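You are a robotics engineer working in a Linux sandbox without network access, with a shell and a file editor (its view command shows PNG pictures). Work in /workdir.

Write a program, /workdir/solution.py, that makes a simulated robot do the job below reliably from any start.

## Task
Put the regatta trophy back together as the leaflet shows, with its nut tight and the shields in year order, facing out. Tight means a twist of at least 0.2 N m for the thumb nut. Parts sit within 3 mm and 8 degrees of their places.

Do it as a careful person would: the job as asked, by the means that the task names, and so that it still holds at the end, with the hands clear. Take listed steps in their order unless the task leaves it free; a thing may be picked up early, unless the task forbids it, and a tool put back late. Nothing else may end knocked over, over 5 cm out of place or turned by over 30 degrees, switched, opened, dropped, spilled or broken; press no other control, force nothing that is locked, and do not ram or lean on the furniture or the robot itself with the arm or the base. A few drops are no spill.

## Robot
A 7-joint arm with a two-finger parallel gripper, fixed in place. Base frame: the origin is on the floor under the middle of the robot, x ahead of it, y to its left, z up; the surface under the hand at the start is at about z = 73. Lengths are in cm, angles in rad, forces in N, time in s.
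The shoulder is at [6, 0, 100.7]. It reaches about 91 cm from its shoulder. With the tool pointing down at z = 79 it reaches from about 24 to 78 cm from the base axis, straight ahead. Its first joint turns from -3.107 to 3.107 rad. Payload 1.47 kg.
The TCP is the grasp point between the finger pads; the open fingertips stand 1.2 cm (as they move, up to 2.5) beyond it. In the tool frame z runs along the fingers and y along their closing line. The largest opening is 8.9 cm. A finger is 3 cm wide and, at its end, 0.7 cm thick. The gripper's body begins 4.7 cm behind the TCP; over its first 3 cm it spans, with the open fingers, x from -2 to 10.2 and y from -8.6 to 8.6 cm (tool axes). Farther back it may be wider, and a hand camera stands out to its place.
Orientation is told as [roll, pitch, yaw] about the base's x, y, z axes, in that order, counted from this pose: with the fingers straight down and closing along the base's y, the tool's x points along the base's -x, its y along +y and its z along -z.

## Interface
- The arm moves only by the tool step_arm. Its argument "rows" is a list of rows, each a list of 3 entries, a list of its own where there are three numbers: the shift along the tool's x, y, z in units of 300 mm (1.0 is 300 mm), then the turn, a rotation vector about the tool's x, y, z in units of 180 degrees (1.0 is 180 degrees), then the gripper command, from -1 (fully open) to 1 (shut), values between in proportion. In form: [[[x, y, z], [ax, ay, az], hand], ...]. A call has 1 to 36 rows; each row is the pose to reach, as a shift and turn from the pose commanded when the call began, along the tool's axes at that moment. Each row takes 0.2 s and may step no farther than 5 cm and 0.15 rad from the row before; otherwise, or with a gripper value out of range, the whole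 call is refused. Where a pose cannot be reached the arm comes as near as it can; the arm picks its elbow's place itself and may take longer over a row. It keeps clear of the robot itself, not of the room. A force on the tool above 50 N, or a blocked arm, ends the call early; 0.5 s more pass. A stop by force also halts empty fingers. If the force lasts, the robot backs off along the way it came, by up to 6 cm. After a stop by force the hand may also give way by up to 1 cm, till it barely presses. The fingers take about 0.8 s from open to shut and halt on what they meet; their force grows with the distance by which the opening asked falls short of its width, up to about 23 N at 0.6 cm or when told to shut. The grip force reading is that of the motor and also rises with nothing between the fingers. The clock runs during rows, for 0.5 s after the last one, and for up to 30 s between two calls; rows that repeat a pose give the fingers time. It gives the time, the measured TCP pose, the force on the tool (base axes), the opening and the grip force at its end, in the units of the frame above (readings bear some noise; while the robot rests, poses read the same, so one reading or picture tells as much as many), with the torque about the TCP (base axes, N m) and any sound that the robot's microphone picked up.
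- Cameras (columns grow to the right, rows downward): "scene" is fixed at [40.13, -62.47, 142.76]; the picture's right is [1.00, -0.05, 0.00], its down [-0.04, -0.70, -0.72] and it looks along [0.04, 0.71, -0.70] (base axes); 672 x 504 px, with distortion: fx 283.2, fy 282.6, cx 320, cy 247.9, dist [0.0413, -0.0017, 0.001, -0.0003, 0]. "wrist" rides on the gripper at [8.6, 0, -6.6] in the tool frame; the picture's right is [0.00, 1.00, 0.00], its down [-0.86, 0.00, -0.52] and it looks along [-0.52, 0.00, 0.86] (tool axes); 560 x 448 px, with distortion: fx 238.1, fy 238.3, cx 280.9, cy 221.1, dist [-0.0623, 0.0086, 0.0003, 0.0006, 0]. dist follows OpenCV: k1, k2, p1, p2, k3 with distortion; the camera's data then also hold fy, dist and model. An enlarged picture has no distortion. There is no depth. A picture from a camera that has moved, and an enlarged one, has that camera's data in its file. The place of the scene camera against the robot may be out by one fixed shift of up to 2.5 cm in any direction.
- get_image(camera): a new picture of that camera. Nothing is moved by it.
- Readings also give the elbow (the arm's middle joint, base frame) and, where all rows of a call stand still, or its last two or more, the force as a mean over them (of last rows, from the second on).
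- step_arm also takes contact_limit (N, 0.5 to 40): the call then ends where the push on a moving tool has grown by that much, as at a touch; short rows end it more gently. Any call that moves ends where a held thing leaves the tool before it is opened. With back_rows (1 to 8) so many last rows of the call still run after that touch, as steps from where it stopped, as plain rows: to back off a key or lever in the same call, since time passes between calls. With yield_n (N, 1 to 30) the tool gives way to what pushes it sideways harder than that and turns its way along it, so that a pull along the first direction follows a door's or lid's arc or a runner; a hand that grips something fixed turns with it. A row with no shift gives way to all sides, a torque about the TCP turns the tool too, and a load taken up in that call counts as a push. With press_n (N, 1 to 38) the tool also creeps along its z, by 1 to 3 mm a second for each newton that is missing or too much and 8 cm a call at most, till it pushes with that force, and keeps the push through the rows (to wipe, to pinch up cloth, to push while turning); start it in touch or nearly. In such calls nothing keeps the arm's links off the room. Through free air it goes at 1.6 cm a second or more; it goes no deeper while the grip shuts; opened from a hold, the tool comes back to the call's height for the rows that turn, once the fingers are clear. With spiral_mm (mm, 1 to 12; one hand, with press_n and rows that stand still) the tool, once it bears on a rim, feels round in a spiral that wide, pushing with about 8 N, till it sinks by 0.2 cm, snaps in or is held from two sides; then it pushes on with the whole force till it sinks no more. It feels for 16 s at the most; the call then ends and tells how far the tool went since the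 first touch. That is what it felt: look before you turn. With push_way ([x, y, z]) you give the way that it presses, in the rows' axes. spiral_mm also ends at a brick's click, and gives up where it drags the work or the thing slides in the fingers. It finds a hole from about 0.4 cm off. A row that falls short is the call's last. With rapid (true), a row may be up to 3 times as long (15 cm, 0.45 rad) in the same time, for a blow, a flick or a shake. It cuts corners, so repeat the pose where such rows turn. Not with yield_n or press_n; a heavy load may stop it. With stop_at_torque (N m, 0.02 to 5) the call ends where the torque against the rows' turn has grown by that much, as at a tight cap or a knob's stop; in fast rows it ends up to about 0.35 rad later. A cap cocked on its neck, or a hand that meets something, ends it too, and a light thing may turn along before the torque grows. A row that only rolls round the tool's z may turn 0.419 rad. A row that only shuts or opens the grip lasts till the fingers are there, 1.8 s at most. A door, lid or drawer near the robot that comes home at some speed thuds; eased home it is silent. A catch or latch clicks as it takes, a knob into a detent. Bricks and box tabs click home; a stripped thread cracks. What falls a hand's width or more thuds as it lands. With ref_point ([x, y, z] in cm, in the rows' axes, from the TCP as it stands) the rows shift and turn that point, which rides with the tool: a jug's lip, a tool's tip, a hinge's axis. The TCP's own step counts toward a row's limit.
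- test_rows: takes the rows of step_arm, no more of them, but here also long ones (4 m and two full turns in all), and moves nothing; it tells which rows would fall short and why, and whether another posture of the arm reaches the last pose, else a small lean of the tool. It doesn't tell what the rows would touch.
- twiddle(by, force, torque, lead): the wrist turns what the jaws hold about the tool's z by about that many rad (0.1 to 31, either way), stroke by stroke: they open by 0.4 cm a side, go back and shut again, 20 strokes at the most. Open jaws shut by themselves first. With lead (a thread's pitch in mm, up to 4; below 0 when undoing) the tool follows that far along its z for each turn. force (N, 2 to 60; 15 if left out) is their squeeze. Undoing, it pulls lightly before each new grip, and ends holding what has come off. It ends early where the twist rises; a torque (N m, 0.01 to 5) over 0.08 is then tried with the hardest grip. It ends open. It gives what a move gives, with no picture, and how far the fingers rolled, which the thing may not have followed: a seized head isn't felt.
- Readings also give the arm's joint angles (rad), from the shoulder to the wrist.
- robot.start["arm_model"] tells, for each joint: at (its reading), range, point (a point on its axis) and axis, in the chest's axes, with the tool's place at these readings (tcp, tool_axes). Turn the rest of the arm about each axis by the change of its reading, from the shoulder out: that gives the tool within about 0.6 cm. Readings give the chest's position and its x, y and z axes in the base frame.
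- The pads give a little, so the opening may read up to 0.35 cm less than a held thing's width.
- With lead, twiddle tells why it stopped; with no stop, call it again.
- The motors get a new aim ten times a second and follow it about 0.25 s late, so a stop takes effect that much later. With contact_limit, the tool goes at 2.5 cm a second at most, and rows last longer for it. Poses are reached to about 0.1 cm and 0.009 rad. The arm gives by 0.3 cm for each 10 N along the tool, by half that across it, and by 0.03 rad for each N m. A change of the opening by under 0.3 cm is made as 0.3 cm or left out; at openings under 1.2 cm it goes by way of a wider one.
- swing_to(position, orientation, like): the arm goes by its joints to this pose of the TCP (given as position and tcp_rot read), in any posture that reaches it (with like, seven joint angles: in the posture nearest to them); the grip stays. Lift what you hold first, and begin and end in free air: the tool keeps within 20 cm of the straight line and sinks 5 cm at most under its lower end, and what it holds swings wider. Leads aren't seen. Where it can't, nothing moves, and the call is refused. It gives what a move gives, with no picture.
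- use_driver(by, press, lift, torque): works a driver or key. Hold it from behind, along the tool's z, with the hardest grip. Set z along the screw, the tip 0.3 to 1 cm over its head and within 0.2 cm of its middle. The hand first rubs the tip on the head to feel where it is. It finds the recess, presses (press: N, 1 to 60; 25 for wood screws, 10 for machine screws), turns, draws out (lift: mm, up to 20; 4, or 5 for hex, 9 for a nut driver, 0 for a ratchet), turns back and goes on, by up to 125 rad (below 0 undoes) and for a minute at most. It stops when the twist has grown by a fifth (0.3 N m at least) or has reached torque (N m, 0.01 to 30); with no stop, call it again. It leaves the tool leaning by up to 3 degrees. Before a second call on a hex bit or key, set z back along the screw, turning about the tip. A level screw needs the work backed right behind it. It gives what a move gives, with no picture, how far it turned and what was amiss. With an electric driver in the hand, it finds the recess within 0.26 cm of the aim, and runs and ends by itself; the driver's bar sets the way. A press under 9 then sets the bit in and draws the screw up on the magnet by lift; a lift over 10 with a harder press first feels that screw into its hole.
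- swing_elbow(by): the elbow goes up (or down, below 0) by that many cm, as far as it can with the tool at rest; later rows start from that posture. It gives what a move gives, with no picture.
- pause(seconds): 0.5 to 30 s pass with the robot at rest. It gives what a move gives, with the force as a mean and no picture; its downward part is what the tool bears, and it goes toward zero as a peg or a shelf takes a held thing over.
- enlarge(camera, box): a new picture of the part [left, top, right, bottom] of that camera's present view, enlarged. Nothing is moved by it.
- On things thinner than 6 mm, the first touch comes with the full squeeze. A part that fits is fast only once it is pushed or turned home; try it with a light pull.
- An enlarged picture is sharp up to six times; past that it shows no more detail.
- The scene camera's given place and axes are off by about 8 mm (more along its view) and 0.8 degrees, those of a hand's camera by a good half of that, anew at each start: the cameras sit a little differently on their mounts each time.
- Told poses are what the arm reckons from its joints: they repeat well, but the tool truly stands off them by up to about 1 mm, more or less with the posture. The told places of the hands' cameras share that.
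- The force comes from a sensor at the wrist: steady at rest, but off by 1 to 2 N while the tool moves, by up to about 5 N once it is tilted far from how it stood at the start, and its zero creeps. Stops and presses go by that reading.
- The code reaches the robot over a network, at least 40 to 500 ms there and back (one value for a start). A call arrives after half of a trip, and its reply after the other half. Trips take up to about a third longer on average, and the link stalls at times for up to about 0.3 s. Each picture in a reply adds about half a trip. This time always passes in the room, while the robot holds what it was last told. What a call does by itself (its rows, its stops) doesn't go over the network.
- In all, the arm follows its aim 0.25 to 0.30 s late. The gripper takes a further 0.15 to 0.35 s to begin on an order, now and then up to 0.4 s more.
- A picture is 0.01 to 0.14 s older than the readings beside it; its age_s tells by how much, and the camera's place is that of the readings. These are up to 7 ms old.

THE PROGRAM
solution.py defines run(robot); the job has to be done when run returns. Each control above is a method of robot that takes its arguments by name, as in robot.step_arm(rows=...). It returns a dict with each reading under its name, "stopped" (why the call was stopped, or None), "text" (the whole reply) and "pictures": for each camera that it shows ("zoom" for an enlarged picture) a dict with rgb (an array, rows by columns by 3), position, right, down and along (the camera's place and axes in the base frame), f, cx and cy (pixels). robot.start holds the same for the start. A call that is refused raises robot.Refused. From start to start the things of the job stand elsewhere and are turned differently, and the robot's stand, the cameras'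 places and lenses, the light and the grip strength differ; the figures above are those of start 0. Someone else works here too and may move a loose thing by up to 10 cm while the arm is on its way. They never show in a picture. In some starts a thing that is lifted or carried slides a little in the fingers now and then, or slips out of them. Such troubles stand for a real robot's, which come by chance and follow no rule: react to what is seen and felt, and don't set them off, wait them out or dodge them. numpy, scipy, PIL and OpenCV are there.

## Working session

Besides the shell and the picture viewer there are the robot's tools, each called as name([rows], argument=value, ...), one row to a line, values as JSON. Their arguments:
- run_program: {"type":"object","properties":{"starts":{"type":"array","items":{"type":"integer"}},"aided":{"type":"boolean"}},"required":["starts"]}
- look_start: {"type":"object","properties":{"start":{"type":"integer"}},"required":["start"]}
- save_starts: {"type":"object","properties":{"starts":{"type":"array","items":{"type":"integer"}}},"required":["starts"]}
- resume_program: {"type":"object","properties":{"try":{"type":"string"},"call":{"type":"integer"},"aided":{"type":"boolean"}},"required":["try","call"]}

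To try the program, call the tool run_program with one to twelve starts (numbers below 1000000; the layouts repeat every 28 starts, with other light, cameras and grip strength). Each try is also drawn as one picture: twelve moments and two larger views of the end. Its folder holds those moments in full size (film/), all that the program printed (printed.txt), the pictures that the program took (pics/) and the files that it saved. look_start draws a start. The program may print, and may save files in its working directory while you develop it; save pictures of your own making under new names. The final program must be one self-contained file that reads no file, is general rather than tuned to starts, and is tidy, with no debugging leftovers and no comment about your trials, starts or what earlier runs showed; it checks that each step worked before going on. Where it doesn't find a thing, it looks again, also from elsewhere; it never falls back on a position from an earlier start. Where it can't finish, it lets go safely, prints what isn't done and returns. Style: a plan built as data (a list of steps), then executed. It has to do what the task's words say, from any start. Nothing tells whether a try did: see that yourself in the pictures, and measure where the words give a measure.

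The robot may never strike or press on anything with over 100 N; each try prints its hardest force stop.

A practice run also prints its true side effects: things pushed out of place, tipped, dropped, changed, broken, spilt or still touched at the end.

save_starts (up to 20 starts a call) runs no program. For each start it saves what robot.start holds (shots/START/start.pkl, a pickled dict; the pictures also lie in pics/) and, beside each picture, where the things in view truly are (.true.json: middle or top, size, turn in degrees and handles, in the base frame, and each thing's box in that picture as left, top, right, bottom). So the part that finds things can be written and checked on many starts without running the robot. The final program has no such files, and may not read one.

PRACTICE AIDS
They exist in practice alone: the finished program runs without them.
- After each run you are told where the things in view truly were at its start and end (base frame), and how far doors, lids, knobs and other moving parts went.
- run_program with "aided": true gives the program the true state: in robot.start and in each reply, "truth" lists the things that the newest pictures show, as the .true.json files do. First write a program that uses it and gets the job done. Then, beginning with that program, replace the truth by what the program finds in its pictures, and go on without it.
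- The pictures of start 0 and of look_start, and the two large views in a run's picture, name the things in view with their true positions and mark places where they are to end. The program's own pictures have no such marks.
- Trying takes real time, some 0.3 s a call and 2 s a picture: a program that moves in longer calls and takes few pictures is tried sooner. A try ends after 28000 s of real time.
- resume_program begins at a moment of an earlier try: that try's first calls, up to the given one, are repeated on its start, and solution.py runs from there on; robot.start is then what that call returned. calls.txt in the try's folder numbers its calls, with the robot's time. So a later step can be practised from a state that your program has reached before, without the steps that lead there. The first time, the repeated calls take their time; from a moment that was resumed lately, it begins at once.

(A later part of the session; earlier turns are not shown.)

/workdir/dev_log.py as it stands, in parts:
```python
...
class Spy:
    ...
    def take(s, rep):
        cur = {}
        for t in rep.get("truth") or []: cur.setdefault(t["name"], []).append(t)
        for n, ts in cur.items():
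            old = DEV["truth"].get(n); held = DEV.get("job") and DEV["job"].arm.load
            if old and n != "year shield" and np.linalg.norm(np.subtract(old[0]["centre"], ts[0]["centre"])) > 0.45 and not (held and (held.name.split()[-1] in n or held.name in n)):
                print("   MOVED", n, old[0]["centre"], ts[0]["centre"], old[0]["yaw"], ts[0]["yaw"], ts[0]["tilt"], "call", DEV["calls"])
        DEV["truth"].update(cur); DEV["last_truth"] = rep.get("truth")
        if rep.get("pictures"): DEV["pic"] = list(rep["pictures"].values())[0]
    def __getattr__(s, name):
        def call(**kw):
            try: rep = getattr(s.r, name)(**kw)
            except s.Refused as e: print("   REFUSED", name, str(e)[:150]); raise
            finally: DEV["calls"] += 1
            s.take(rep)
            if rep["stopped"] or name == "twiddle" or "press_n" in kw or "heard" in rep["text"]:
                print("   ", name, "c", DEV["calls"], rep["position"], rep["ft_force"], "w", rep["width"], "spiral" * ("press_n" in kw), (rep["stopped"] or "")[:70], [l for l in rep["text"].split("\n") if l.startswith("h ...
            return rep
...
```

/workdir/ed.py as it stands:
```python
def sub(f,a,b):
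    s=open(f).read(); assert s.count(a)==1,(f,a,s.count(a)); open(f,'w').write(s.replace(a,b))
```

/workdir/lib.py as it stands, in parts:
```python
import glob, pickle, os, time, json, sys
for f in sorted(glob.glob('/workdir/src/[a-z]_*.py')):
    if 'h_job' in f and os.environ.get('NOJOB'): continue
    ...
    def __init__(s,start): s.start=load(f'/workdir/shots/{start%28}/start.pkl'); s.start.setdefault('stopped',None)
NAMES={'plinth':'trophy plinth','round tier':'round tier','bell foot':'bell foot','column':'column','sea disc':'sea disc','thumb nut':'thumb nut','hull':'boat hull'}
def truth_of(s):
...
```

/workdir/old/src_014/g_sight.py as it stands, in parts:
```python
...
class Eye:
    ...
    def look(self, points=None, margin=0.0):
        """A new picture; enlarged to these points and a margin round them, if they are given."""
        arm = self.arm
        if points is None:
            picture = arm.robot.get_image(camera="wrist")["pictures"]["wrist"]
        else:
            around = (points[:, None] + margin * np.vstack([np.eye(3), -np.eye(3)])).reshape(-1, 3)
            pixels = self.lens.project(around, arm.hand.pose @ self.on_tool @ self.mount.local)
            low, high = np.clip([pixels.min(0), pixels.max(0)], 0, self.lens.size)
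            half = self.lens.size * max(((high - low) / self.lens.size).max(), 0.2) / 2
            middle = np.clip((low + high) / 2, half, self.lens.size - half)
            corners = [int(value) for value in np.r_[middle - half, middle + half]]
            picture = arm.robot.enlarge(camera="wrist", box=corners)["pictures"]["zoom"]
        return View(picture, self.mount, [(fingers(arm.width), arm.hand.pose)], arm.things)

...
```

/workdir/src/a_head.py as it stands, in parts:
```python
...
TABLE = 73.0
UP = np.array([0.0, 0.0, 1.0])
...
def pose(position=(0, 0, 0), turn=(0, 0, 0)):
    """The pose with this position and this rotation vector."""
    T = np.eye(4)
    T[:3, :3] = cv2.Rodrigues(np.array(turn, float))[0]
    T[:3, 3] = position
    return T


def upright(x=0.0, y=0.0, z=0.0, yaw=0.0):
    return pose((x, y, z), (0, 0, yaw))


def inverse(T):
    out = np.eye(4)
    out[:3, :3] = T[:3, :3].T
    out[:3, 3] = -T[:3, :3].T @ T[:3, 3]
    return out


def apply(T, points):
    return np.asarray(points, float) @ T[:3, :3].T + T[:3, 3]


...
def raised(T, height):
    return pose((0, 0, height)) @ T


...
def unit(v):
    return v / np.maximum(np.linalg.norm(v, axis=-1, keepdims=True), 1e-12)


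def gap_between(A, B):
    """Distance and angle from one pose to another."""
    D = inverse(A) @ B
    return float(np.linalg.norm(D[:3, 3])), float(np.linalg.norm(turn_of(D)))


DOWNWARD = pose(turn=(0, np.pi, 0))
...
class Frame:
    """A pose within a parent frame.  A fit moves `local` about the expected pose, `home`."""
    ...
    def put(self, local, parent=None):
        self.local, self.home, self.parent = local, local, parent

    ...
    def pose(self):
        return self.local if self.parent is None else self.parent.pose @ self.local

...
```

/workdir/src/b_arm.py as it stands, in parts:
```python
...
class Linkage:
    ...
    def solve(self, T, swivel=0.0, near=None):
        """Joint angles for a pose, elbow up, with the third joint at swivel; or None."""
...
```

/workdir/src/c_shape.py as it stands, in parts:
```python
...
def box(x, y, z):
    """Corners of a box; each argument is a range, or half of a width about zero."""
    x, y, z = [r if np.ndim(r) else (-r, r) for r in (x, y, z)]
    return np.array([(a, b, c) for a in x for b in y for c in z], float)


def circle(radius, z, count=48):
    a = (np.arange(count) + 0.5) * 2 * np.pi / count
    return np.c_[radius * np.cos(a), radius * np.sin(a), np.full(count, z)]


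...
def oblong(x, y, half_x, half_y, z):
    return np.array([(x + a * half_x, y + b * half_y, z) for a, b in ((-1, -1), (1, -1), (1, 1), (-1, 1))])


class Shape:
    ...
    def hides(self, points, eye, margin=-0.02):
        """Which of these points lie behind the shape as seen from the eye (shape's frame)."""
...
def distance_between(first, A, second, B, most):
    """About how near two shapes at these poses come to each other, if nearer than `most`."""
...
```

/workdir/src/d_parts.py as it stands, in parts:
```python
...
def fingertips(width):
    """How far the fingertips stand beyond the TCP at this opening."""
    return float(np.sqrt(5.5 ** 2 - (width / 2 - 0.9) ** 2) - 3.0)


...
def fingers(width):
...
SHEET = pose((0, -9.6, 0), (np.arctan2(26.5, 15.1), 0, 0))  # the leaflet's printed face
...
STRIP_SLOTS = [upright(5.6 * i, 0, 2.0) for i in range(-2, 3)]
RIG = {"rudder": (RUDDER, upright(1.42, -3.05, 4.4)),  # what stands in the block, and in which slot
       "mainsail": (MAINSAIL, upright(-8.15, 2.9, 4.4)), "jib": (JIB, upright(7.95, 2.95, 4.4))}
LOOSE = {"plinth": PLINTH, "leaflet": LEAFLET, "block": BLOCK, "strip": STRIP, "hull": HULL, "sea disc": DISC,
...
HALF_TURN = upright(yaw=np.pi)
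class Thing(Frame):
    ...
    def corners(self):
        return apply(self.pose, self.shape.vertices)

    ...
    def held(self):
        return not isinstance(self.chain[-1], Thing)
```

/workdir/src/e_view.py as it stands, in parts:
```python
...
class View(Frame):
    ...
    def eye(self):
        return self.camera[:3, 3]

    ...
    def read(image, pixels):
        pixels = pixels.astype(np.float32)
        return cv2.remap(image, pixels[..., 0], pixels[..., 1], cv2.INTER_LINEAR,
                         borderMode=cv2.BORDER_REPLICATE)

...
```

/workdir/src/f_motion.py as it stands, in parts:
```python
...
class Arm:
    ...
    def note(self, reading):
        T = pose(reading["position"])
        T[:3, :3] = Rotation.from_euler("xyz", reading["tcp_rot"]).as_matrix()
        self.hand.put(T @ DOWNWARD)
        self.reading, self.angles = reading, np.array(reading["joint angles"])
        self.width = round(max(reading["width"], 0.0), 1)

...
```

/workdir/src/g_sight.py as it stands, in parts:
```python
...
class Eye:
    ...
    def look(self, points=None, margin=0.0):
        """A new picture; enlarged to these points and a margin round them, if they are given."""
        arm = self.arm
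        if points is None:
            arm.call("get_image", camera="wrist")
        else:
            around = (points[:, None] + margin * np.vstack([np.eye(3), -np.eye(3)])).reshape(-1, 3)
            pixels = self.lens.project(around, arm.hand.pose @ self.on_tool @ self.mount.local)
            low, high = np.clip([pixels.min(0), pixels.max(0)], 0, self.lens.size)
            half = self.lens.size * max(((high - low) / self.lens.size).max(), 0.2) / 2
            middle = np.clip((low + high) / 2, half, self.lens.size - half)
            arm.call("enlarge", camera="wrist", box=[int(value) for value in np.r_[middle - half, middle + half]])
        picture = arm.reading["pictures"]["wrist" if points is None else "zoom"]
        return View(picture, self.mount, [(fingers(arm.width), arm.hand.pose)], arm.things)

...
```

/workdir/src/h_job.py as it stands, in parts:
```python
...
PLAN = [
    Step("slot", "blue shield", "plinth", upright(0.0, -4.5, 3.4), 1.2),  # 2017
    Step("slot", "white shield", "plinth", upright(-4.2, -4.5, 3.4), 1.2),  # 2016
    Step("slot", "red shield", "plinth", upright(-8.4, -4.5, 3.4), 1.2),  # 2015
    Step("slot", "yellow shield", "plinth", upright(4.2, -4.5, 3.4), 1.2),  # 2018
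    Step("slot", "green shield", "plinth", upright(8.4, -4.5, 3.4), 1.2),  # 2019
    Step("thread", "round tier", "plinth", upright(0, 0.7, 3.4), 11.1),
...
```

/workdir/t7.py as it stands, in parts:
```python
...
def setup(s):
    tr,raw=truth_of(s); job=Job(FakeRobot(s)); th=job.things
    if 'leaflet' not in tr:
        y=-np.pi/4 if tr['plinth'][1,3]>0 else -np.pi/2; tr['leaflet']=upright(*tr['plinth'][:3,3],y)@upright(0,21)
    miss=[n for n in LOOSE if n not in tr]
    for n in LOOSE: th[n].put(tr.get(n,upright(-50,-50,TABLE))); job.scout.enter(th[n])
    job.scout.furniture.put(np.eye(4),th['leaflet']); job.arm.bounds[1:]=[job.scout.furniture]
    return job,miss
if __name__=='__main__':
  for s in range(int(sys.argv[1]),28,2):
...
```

```bash
cd /workdir; python - <<'E'
from ed import sub
f='src/g_sight.py'
sub(f,'''            arm.call("get_image", camera="wrist")
''','''            picture = arm.robot.get_image(camera="wrist")["pictures"]["wrist"]
''')
sub(f,'''            arm.call("enlarge", camera="wrist", box=[int(value) for value in np.r_[middle - half, middle + half]])
        picture = arm.reading["pictures"]["wrist" if points is None else "zoom"]
''','''            corners = [int(value) for value in np.r_[middle - half, middle + half]]
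            picture = arm.robot.enlarge(camera="wrist", box=corners)["pictures"]["zoom"]
''')
E
cat > mock.py <<'E'
"""crude stand-in for the robot: python mock.py layout [name:rest ...] (drops in flight), [move:name]"""
import sys, os
from lib import *
from t7 import setup
COL={'plinth':(70,35,25),'leaflet':(220,215,200),'block':(190,140,80),'strip':(190,140,80),'hull':(225,220,210),'sea disc':(35,110,100),'round tier':(45,40,36),'bell foot':(200,180,155),
 'column':(50,58,105),'thumb nut':(200,143,52),'rudder':(200,143,52),'mainsail':(230,225,210),'jib':(150,30,30),'red shield':(160,47,28),'white shield':(220,183,152),'blue shield':(65,65,105),'yellow shield':(210,142,17),'green shield':(75,103,41)}
FACES={}
def faces(shape):
    if shape not in FACES:
        out=[]
        for pts in shape.corners:
            h=ConvexHull(pts); out.append((pts,h.simplices,h.equations[:,:3]))
        FACES[shape]=out
    return FACES[shape]
MARKS={'plinth':[oblong(4.2*i,-4.5,1.24,0.36,3.4) for i in range(-2,3)],'hull':[oblong(x,0,a,b,2.6) for x,a,b in((-6.0,0.85,0.26),(-2.9,0.76,0.26),(0,0.48,0.48),(7.6,0.85,0.26))],'leaflet':[apply(SHEET,oblong(12.6,4.75,6.5,3.4,0))]}
class Mock(FakeRobot):
    def __init__(s,layout,events=(),seed=0):
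        super().__init__(layout); job,_=setup(layout); s.w=job.things; s.L=job.arm.linkage; s.T=job.arm.hand.pose; s.q=job.arm.angles; s.width=8.89; s.held=None; s.t=0
        s.rng=np.random.default_rng(seed); s.on_tool=job.eye.on_tool; s.err=pose((0.3,-0.3,0.5),(0.005,-0.004,0.006)); s.events=list(events); s.hand=Frame(s.T); s.pic0=s.start['pictures']['wrist']
        for sh,slot in zip(job.scout.shields,s.rng.permutation(5)): sh.put(STRIP_SLOTS[slot]@(HALF_TURN if s.rng.random()<0.5 else np.eye(4)),s.w['strip'])
    def rep(s,stopped=None):
        s.hand.put(s.T); s.t+=1
        return dict(clock=s.t,position=list(s.T[:3,3].round(2)),tcp_rot=list(Rotation.from_matrix((s.T@DOWNWARD)[:3,:3]).as_euler('xyz')),width=s.width,stopped=stopped,text='',ft_force=[0,0,0],**{'joint angles':list(s.q)})
    def go(s,T):
        s.T=T; s.hand.put(T); q=s.L.solve(T,s.q[2],s.q); s.q=s.q if q is None else q
    def swing_to(s,position,orientation,like):
        T=pose(position); T[:3,:3]=Rotation.from_euler('xyz',orientation).as_matrix(); s.q=np.array(like); s.go(T@DOWNWARD)
        for e in s.events[:1]:
            if e[0]=='move' and np.linalg.norm(s.w[e[1]].middle-s.T[:3,3])<e[2]:
                t=s.w[e[1]]; t.put(pose((*e[3],0))@t.pose); s.events.pop(0); print('## moved',e)
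            if e[0]=='drop' and s.held and s.held.name==e[1]:
                p=s.held; s.held=None; s.width=0; s.events.pop(0); rest=p.kind.rests[e[2]]
                for _ in range(500):
                    T=upright(*(s.T[:2,3]+s.rng.uniform(-9,9,2)),TABLE,s.rng.uniform(0,6.3))@rest
                    if all(distance_between(o.shape,o.pose,p.shape,T,2)>0.3 for o in s.w.values() if o is not p) and not any(o.shape.hides(T[None,:3,3],T[:3,3]+50*UP).any() for o in []): break
                p.put(T); print('## dropped',e,T[:3,3]); return s.rep('the held thing left the tool')
        return s.rep()
    def low(s):
        pts=[apply(s.T,fingers(round(s.width,1)).vertices)]+([s.held.corners] if s.held else []); z=np.vstack(pts)[:,2].min()-TABLE
        if s.held and s.held.name=='thumb nut' and np.linalg.norm(s.held.pose[:2,3]-apply(s.w['plinth'].pose,(0,0.7,0))[:2])<1: z=s.held.pose[2,3]-TABLE-13.9
        return z
    def step_arm(s,rows,contact_limit=None,**k):
        assert 1<=len(rows)<=36; T0=s.T; prev=np.zeros(6)
        for sh,tu,g in rows:
            cur=np.r_[np.array(sh)*30,np.array(tu)*np.pi]; assert np.linalg.norm((cur-prev)[:3])<=5 and np.linalg.norm((cur-prev)[3:])<=0.15 and -1<=g<=1; prev=cur
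        s.go(T0@pose(cur[:3],cur[3:])); stopped=None
        if s.low()<-0.03 and cur.any(): stopped='force'; s.go(raised(s.T,-s.low()))
        want=0.07+4.44*(1-g)
        if g==1 and not s.held:
            best=None
            for p in s.w.values():
                if not p.kind.grips: continue
                q=np.vstack([p.shape.points*f+p.shape.corners[-1].mean(0)*(1-f) for f in (1,0.8,0.6,0.4)]); q=apply(inverse(s.T)@p.pose,q); tip=fingertips(max(s.width-1.4,0.3))
                q=q[(abs(q[:,0])<1.6)&(abs(q[:,1])<s.width/2+0.1)&(q[:,2]<tip)&(q[:,2]>tip-3.9)]
                if len(q) and (best is None or len(q)>len(best[1])): best=p,q
            s.width=0
            if best: s.held=best[0]; s.width=round(float(np.ptp(best[1][:,1])),2); s.held.put(pose((0,-(best[1][:,1].max()+best[1][:,1].min())/2,0))@inverse(s.T)@s.held.pose,s.hand)
        elif g<1:
            s.width=min(want,8.89)
            if s.held: s.release()
        return s.rep(stopped)
    def release(s):
        p,s.held=s.held,None; T=p.pose; p.put(T)
        seats=[(s.w[st.base],st.seat) for st in PLAN if st.part==p.name]+[(s.w['strip'],x) for x in STRIP_SLOTS]+[(s.w['block'],x[1]) for x in RIG.values()]
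        for b,seat in seats:
            D=inverse(b.pose@seat)@T
            if np.hypot(*D[:2,3])<0.4 and abs(D[2,3])<3 and D[2,2]>0.98:
                print('## seated',p.name,D[:3,3].round(2)); p.put(seat@(HALF_TURN if D[0,0]<0 else np.eye(4)),b); return
        print('## put down',p.name,T[:3,3].round(1),T[2,:3].round(2),round(p.corners[:,2].min()-TABLE,2))
    def twiddle(s,**k):
        if not s.held: s.step_arm([[[0,0,0],[0,0,0],1]])
        s.release(); s.width=3.3; return s.rep('the twist at the wrist rose to the torque asked for')
    def render(s,f,cx,cy):
        told=s.T@s.on_tool; cam=told@s.err; back=inverse(cam); im=np.zeros((896,1120,3),np.uint8); im[:]=(130,90,55); items=[]; light=unit(np.array([0.3,0.5,0.8]))
        def px(P):
            q=apply(back,P); return (((q[...,:2]/np.maximum(q[...,2:],0.5)*f+(cx,cy))*2+0.5).clip(-2e4,2e4)*16).round().astype(np.int32)
        for name,shape,T,col in [(t.name,t.shape,t.pose,COL[t.name]) for t in s.w.values()]+[('f',fingers(round(s.width,1)),s.T,(25,25,25))]:
            for k,(pts,simp,nor) in enumerate(faces(shape)):
                P=apply(T,pts); key=P[:,2].min()+0.01*P[:,2].max()
                if name=='plinth' and k: key=P[:,2].min()-0.1
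                if 'shield' in name or name in RIG: key=T[2,3]+0.1-(2 if P[:,2].max()<T[2,3]+0.05 and s.w[name] is not s.held and T[2,2]>0.9 else 0)*5
                if name=='f': key=300
                items.append((key,name,k,P,simp,nor@T[:3,:3].T,col,T))
        for _,name,k,P,simp,nor,col,T in sorted(items,key=lambda i:i[0]):
            if apply(back,P)[:,2].max()<1: continue
            Q=px(P)
            for tri,n in zip(simp,nor):
                if n@(cam[:3,3]-P[tri[0]])>0: cv2.fillConvexPoly(im,Q[tri],[c*(0.62+0.38*n@light) for c in col],cv2.LINE_8,4)
            if k==0:
                kind=s.w[name].kind if name!='f' else None; marks=MARKS.get(name,[])
                if kind and kind.round:
                    top=kind.shape.vertices[:,2].max(); e=apply(inverse(T),cam[:3,3])[2]; marks=[circle(0.33 if 'nut' in name else 0.62,top if e>top else 0)]
                if 'shield' in name and apply(inverse(T),cam[:3,3])[1]<0: marks=[np.array([(x,-0.2,1.8),(x+0.2,-0.2,1.8),(x+0.2,-0.2,2.5),(x,-0.2,2.5)]) for x in (-0.9,-0.4,0.1,0.6)]
                for m in marks: cv2.fillConvexPoly(im,px(apply(T,m)),(8,8,8) if sum(col)>200 or name=='plinth' else (120,80,50),cv2.LINE_8,4)
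        im=cv2.resize(im,(560,448),interpolation=cv2.INTER_AREA)
        return dict(rgb=im,position=told[:3,3],right=told[:3,0],down=told[:3,1],along=told[:3,2],f=f,cx=cx,cy=cy)
    def get_image(s,camera): p=s.pic0; return dict(stopped=None,text='',pictures={'wrist':s.render(p['f'],p['cx'],p['cy'])})
    def enlarge(s,camera,box):
        p=s.pic0; k=560/(box[2]-box[0]); return dict(stopped=None,text='',pictures={'zoom':s.render(p['f']*k,(p['cx']-box[0])*k,(p['cy']-box[1])*k)})
if __name__=='__main__':
    g={}; src=''.join(open(f).read() for f in sorted(glob.glob('/workdir/src/[a-z]_*.py')))+open('/workdir/dev_log.py').read()
    layout=int(sys.argv[1]); ev=eval(sys.argv[2]) if len(sys.argv)>2 else []; m=Mock(layout,ev)
    d=f'/workdir/tmp/mock{layout}'; os.system(f'rm -rf {d}; mkdir -p {d}'); os.chdir(d); open('s.py','w').write(src); exec(compile(src,d+'/s.py','exec'),g)
    g['run'](m)
    for st in PLAN:
        p=m.w[st.part]
        if p.parent is not m.w[st.base] or not (p.kind.round or gap_between(p.local,st.seat)[1]<0.1): print('## WRONG',st.part)
E
(OMP_NUM_THREADS=1 timeout 560 python mock.py 12 > tmp/a.txt 2>&1 &  OMP_NUM_THREADS=1 timeout 560 python mock.py 0 "[('move','plinth',22,(-4,-5)),('drop','red shield',0),('drop','round tier',1),('drop','bell foot',2),('move','column',15,(-5,-5)),('drop','rudder',1),('drop','jib',0)]" > tmp/b.txt 2>&1; wait); tail -n 40 tmp/a.txt | cut -c1-200; tail -n 30 tmp/b.txt | cut -c1-200
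```

```text
  single_out red shield True [29.6 49.5 78.3] [0.12 0.14 0.98]
red shield c 537 t 396 cpu 101
  grip w 0.4 lean 7 cost 0.17 rise 4.5 [ 1.2  0.4  0.   1.8 -0.1  1.   2.4]
  081_MISS_red c 544 [0.26, 0.92] [0.04 0.03 0.03] [ 0. -1. -0.]
the red shield is not where it was; trying again
  082_rank_red c 553 [0.57, 0.86] [(0.62, 29.6, 49.6, 78.1, (1.0), 'plinth'), (0.56, 20.4, 32.6, 73.2, (-0.0), None), (0.4, 24.6, 26.8, 75.3, (-0.0), None)]
  083_rank_red c 561 [0.52, 0.94] [(0.57, 29.6, 49.5, 78.2, (1.0), 'plinth'), (0.36, 29.1, 50.4, 76.6, (-0.0), None), (0.35, 29.1, 50.4, 76.6, (-0.0), None)]
  084_rank_red c 570 [0.74] [(0.74, 20.3, 34.8, 73.2, (-0.0), None), (0.74, 20.3, 34.8, 73.2, (-0.0), None), (0.0, 20.0, 33.0, 73.2, (-0.0), None)]
   face [20.3 34.8 73.3] [None, None]
  single_out red shield a shield's face does not show [20.3 34.8 73.3] [0.01 1.   0.01]
a shield's face does not show; trying again
  085_rank_red c 580 [0.58, 0.9] [(0.63, 29.5, 49.6, 78.5, (1.0), 'plinth'), (0.42, 32.8, 54.6, 73.2, (-0.0), None), (0.42, 32.8, 54.6, 73.2, (-0.0), None)]
  086_rank_red c 588 [0.54, 0.93] [(0.59, 29.6, 49.6, 78.2, (1.0), 'plinth'), (0.2, 29.7, 49.7, 76.6, (-0.0), None), (0.19, 29.7, 49.7, 76.6, (-0.0), None)]
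  single_out red shield True [29.6 49.6 78.1] [0.08 0.13 0.99]
red shield c 588 t 435 cpu 108
  grip w 0.4 lean -4 cost 0.09 rise 4.5 [ 1.2  0.4  0.   1.8 -0.1  1.  -0.8]
  087_MISS_red c 594 [0.43, 0.9] [ 0.02  0.01 -0.12] [ 0.1 -0.   0.6]
the red shield is not where it was; trying again
Stopping: too many attempts have failed.
Not done: red shield, yellow shield, green shield, round tier, bell foot, column, sea disc, hull, thumb nut, rudder, mainsail, jib.
  088_conf_plinth c 600 [0.94] 
   face [-8.6 -4.4  5.2] [([1.14, -0.44], -0.258)]
   face [-4.2 -4.5  3.4] [([0.17, -0.18], 0.738)]
   face [-0.  -4.5  3.4] [([0.0, 0.41], 0.327)]
   face [11.2 -0.   2. ] [None]
   face [ 5.6 -0.   2. ] [None]
END c 600 t 444 cpu 109
                                                                                                                                                                                                        
## WRONG red shield
## WRONG yellow shield
## WRONG green shield
## WRONG round tier
## WRONG bell foot
## WRONG column
## WRONG sea disc
## WRONG hull
## WRONG thumb nut
## WRONG rudder
## WRONG mainsail
## WRONG jib
  single_out mainsail True [42.9 23.7 73.4] [-0.03  1.   -0.01]
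mainsail c 860 t 634 cpu 162
no grip on the mainsail serves; trying again
mainsail c 861 t 635 cpu 162
no grip on the mainsail serves; trying again
mainsail c 862 t 636 cpu 162
no grip on the mainsail serves; trying again
mainsail c 863 t 637 cpu 162
no grip on the mainsail serves; trying again
mainsail c 864 t 638 cpu 162
no grip on the mainsail serves; trying again
mainsail c 865 t 639 cpu 162
no grip on the mainsail serves; trying again
mainsail c 866 t 640 cpu 162
no grip on the mainsail serves; trying again
mainsail c 867 t 641 cpu 162
no grip on the mainsail serves; trying again
mainsail c 868 t 642 cpu 162
no grip on the mainsail serves; trying again
Stopping: too many attempts have failed.
Not done: mainsail, jib.
  184_conf_plinth c 875 [0.97] 
   face [-8.4 -4.5  3.4] [([1.06, -0.41], 0.441)]
   face [-4.2 -4.5  3.4] [([0.18, -0.17], 0.764)]
   face [-0.  -4.6  3.4] [([0.0, 0.42], 0.295)]
   face [ 4.2 -4.5  3.4] [([0.36, -1.64], 0.709)]
   face [ 8.4 -4.6  3.4] [([-0.27, -0.78], 0.383)]
END c 875 t 648 cpu 163
                                                                                                                                                                                                        
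## WRONG jib
```

```bash
cd /workdir && ls && cat build.sh && wc -l src/* && cat src/a_head.py src/b_arm.py src/c_shape.py
```

```text
__pycache__
base.py
build.sh
dev_arm.py
dev_log.py
dev_run.py
dev_sweep.py
dev_x.py
dump.py
ed.py
lib.py
meas.py
mock.py
montage.py
old
pics
pk.py
runs
shots
solution.py
src
start0
t1.py
t2.py
t3.py
t4.py
t5.py
t6.py
t7.py
t8.py
t9.py
tmp
#!/bin/bash
cd /workdir; cat src/[a-z]_*.py "$@" > solution.py; python -m py_compile solution.py && wc -l solution.py
  117 src/a_head.py
   65 src/b_arm.py
  100 src/c_shape.py
  177 src/d_parts.py
  225 src/e_view.py
  216 src/f_motion.py
  290 src/g_sight.py
  387 src/h_job.py
 1577 total
"""Puts the regatta trophy back together, step by step as its leaflet shows.

Lengths are in cm, angles in rad, forces in N.  A pose is a 4 x 4 matrix.
"""
from collections import namedtuple
from functools import lru_cache

import cv2
import numpy as np
from scipy.optimize import linear_sum_assignment
from scipy.spatial import ConvexHull
from scipy.spatial.transform import Rotation

TABLE = 73.0
UP = np.array([0.0, 0.0, 1.0])


class Trouble(Exception):
    """Something did not go as planned."""


class Defeat(Exception):
    """The job cannot be finished."""


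class Missing(Trouble):
    """A thing is not where it was believed to be."""

    def __init__(self, thing, news="is not where it was"):
        super().__init__(f"the {thing.name} {news}")
        self.thing = thing


# ---------------------------------------------------------------- poses

def pose(position=(0, 0, 0), turn=(0, 0, 0)):
    """The pose with this position and this rotation vector."""
    T = np.eye(4)
    T[:3, :3] = cv2.Rodrigues(np.array(turn, float))[0]
    T[:3, 3] = position
    return T


def upright(x=0.0, y=0.0, z=0.0, yaw=0.0):
    return pose((x, y, z), (0, 0, yaw))


def inverse(T):
    out = np.eye(4)
    out[:3, :3] = T[:3, :3].T
    out[:3, 3] = -T[:3, :3].T @ T[:3, 3]
    return out


def apply(T, points):
    return np.asarray(points, float) @ T[:3, :3].T + T[:3, 3]


def turn_of(T):
    return Rotation.from_matrix(T[:3, :3]).as_rotvec()


def yaw_of(T):
    return float(np.arctan2(-T[0, 1], T[1, 1]))


def raised(T, height):
    return pose((0, 0, height)) @ T


def slid(T, goal):
    """A pose, slid and turned on level ground to where another is."""
    out = upright(yaw=yaw_of(goal @ inverse(T))) @ T
    out[:2, 3] = goal[:2, 3]
    return out


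def wrap(angle):
    return (angle + np.pi) % (2 * np.pi) - np.pi


def unit(v):
    return v / np.maximum(np.linalg.norm(v, axis=-1, keepdims=True), 1e-12)


def gap_between(A, B):
    """Distance and angle from one pose to another."""
    D = inverse(A) @ B
    return float(np.linalg.norm(D[:3, 3])), float(np.linalg.norm(turn_of(D)))


DOWNWARD = pose(turn=(0, np.pi, 0))


def tool_pose(position, yaw, lean=0.0):
    """The tool pointing down; a lean above 0 lifts the side that bears the camera."""
    return upright(*position, yaw) @ pose(turn=(0, lean, 0)) @ DOWNWARD


class Frame:
    """A pose within a parent frame.  A fit moves `local` about the expected pose, `home`."""

    def __init__(self, local=np.eye(4), parent=None):
        self.put(local, parent)

    def put(self, local, parent=None):
        self.local, self.home, self.parent = local, local, parent

    @property
    def pose(self):
        return self.local if self.parent is None else self.parent.pose @ self.local

    @property
    def chain(self):
        return [self] + ([] if self.parent is None else self.parent.chain)



# ---------------------------------------------------------------- the arm

class Linkage:
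    """Forward and inverse kinematics from the robot's own description."""

    def __init__(self, start):
        model = start["arm_model"]
        chest = np.array(start["chest position"], float)
        self.rest = np.array(model["at"])
        self.limits = np.array(model["range"])
        self.points = np.array(model["point"]) + chest
        self.axes = unit(np.array(model["axis"]))
        self.tool = np.eye(4)
        self.tool[:3, :3] = Rotation.from_matrix(np.array(model["tool_axes"]).T).as_matrix()
        self.tool[:3, 3] = np.array(model["tcp"]) + chest
        self.shoulder = self.points[0]

    def forward(self, angles):
        """The tool's pose, and a point and the direction of each joint's axis."""
        R, t = np.eye(3), np.zeros(3)
        points, axes = np.empty((7, 3)), np.empty((7, 3))
        for i, change in enumerate(angles - self.rest):
            points[i], axes[i] = R @ self.points[i] + t, R @ self.axes[i]
            step = cv2.Rodrigues(axes[i] * change)[0]
            R, t = step @ R, step @ (t - points[i]) + points[i]
        T = np.eye(4)
        T[:3, :3], T[:3, 3] = R, t
        return T @ self.tool, points, axes

    def bearing(self, position):
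        return float(np.arctan2(position[1] - self.shoulder[1], position[0] - self.shoulder[0]))

    def radius(self, position):
        return float(np.hypot(*(position[:2] - self.shoulder[:2])))

    def solve(self, T, swivel=0.0, near=None):
        """Joint angles for a pose, elbow up, with the third joint at swivel; or None."""
        if near is None:
            wrist = T[:3, 3] - 24 * T[:3, 2]
            heading = self.bearing(wrist)
            stretch = np.clip((self.radius(wrist) - 42) / 30, -0.6, 0.9)
            near = [heading - swivel, 0.7 * stretch, swivel, 2.1 - 1.4 * stretch, 0, 1.2,
                    wrap(heading - yaw_of(T) - np.pi)]
        angles = np.array(near, float)
        angles[2] = swivel
        free = [0, 1, 3, 4, 5, 6]
        for _ in range(30):
            now, points, axes = self.forward(angles)
            miss = np.r_[(T[:3, 3] - now[:3, 3]) / 30, cv2.Rodrigues(T[:3, :3] @ now[:3, :3].T)[0].ravel()]
            if np.linalg.norm(miss) < 1e-3:
                angles[6] = wrap(angles[6])
                return angles
            J = np.c_[np.cross(axes, now[:3, 3] - points) / 30, axes].T[:, free]
            step = np.linalg.solve(J.T @ J + 1e-4 * np.eye(6), J.T @ miss)
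            angles[free] += step * min(1.0, 0.5 / np.abs(step).max())
        return None

    def ease(self, angles):
        """How far a posture stays from the joints' ends, full stretch, a straight wrist and leaning back."""
        if angles is None:
            return -1.0
        room = np.minimum(angles - self.limits[:, 0], self.limits[:, 1] - angles)
        return float(min(room.min(), angles[3] - 0.35, angles[5] - 0.1, angles[1] + 0.75))


# ---------------------------------------------------------------- shapes

def box(x, y, z):
    """Corners of a box; each argument is a range, or half of a width about zero."""
    x, y, z = [r if np.ndim(r) else (-r, r) for r in (x, y, z)]
    return np.array([(a, b, c) for a in x for b in y for c in z], float)


def circle(radius, z, count=48):
    a = (np.arange(count) + 0.5) * 2 * np.pi / count
    return np.c_[radius * np.cos(a), radius * np.sin(a), np.full(count, z)]


def turned(*profile, count=48):
    """A solid of revolution about z through these (radius, height) pairs."""
    return np.vstack([circle(radius, z, count) for radius, z in profile])


def plate(outline, half_thickness):
    """A plate in the x-z plane."""
    return np.array([(x, y, z) for x, z in outline for y in (-half_thickness, half_thickness)], float)


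def oblong(x, y, half_x, half_y, z):
    return np.array([(x + a * half_x, y + b * half_y, z) for a, b in ((-1, -1), (1, -1), (1, 1), (-1, 1))])


class Shape:
    """Convex solids and closed lines drawn on them, with points along all their edges."""

    def __init__(self, solids, marks=(), spacing=0.25):
        self.corners = [np.array(points, float) for points in solids]
        self.planes, edges = [], []
        for points in self.corners:
            hull = ConvexHull(points)
            self.planes.append(np.unique(hull.equations.round(5), axis=0))
            normals = hull.equations[:, :3]
            for i, (face, beside) in enumerate(zip(hull.simplices, hull.neighbors)):
                for k, j in enumerate(beside):
                    bend = normals[i] @ normals[j]
                    if j > i and bend < 0.9998:
                        a, b = points[np.delete(face, k)]
                        edges.append((a, b, normals[i], normals[j], bend < 0.93))
        for loop, normal in marks:
            edges += [(a, b, normal, normal, True) for a, b in zip(loop, np.roll(loop, -1, axis=0))]
        rows = []
        for a, b, first, second, sharp in edges:
            length = np.linalg.norm(b - a)
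            count = max(1, round(length / spacing))
            rows += [np.r_[a + (b - a) * (k + 0.5) / count, (b - a) / length, first, second, sharp,
                           length / count] for k in range(count)]
        rows = np.array(rows)
        self.points, self.along, self.first, self.second = np.split(rows[:, :12], 4, axis=1)
        self.sharp, self.lengths = rows[:, 12] > 0, rows[:, 13]
        self.vertices = np.vstack(self.corners)
        self.middle = (self.vertices.min(0) + self.vertices.max(0)) / 2
        self.radius = np.linalg.norm(self.vertices - self.middle, axis=1).max()

    def hides(self, points, eye, margin=-0.02):
        """Which of these points lie behind the shape as seen from the eye (shape's frame)."""
        hidden = np.zeros(len(points), bool)
        aside = np.linalg.norm(np.cross(unit(points - eye), self.middle - eye), axis=1)
        near = np.flatnonzero(aside < self.radius + margin)
        for planes in self.planes if len(near) else ():
            start = points[near] @ planes[:, :3].T + planes[:, 3] - margin
            rate = (eye - points[near]) @ planes[:, :3].T
            rate[np.abs(rate) < 1e-9] = 1e-9
            enter = np.where(rate < 0, -start / rate, 0.0).max(axis=1)
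            leave = np.where(rate > 0, -start / rate, 1.0).min(axis=1)
            hidden[near] |= np.maximum(enter, 0.0) < np.minimum(leave, 1.0)
        return hidden

    def seen_from(self, eye):
        """Indices of the edge points that show from the eye (shape's frame)."""
        sight = unit(eye - self.points)
        a, b = (sight * self.first).sum(1), (sight * self.second).sum(1)
        index = np.flatnonzero(np.where(self.sharp, np.maximum(a, b) > 0.02, a * b < 0))
        return index[~self.hides(self.points[index], eye)]

    def distance(self, points, most):
        """About how near these points (shape's frame) come to the shape, if nearer than `most`."""
        for corners, planes in zip(self.corners, self.planes):
            near = points[((points > corners.min(0) - most) & (points < corners.max(0) + most)).all(1)]
            if len(near):
                most = min(most, (near @ planes[:, :3].T + planes[:, 3]).max(axis=1).min())
            if most < 0:
                break
        return float(most)


def distance_between(first, A, second, B, most):
    """About how near two shapes at these poses come to each other, if nearer than `most`."""
    D = inverse(A) @ B
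    if np.linalg.norm(apply(D, second.middle) - first.middle) > first.radius + second.radius + most:
        return most
    most = first.distance(apply(D, second.points), most)
    return second.distance(apply(inverse(D), first.points), most)
```

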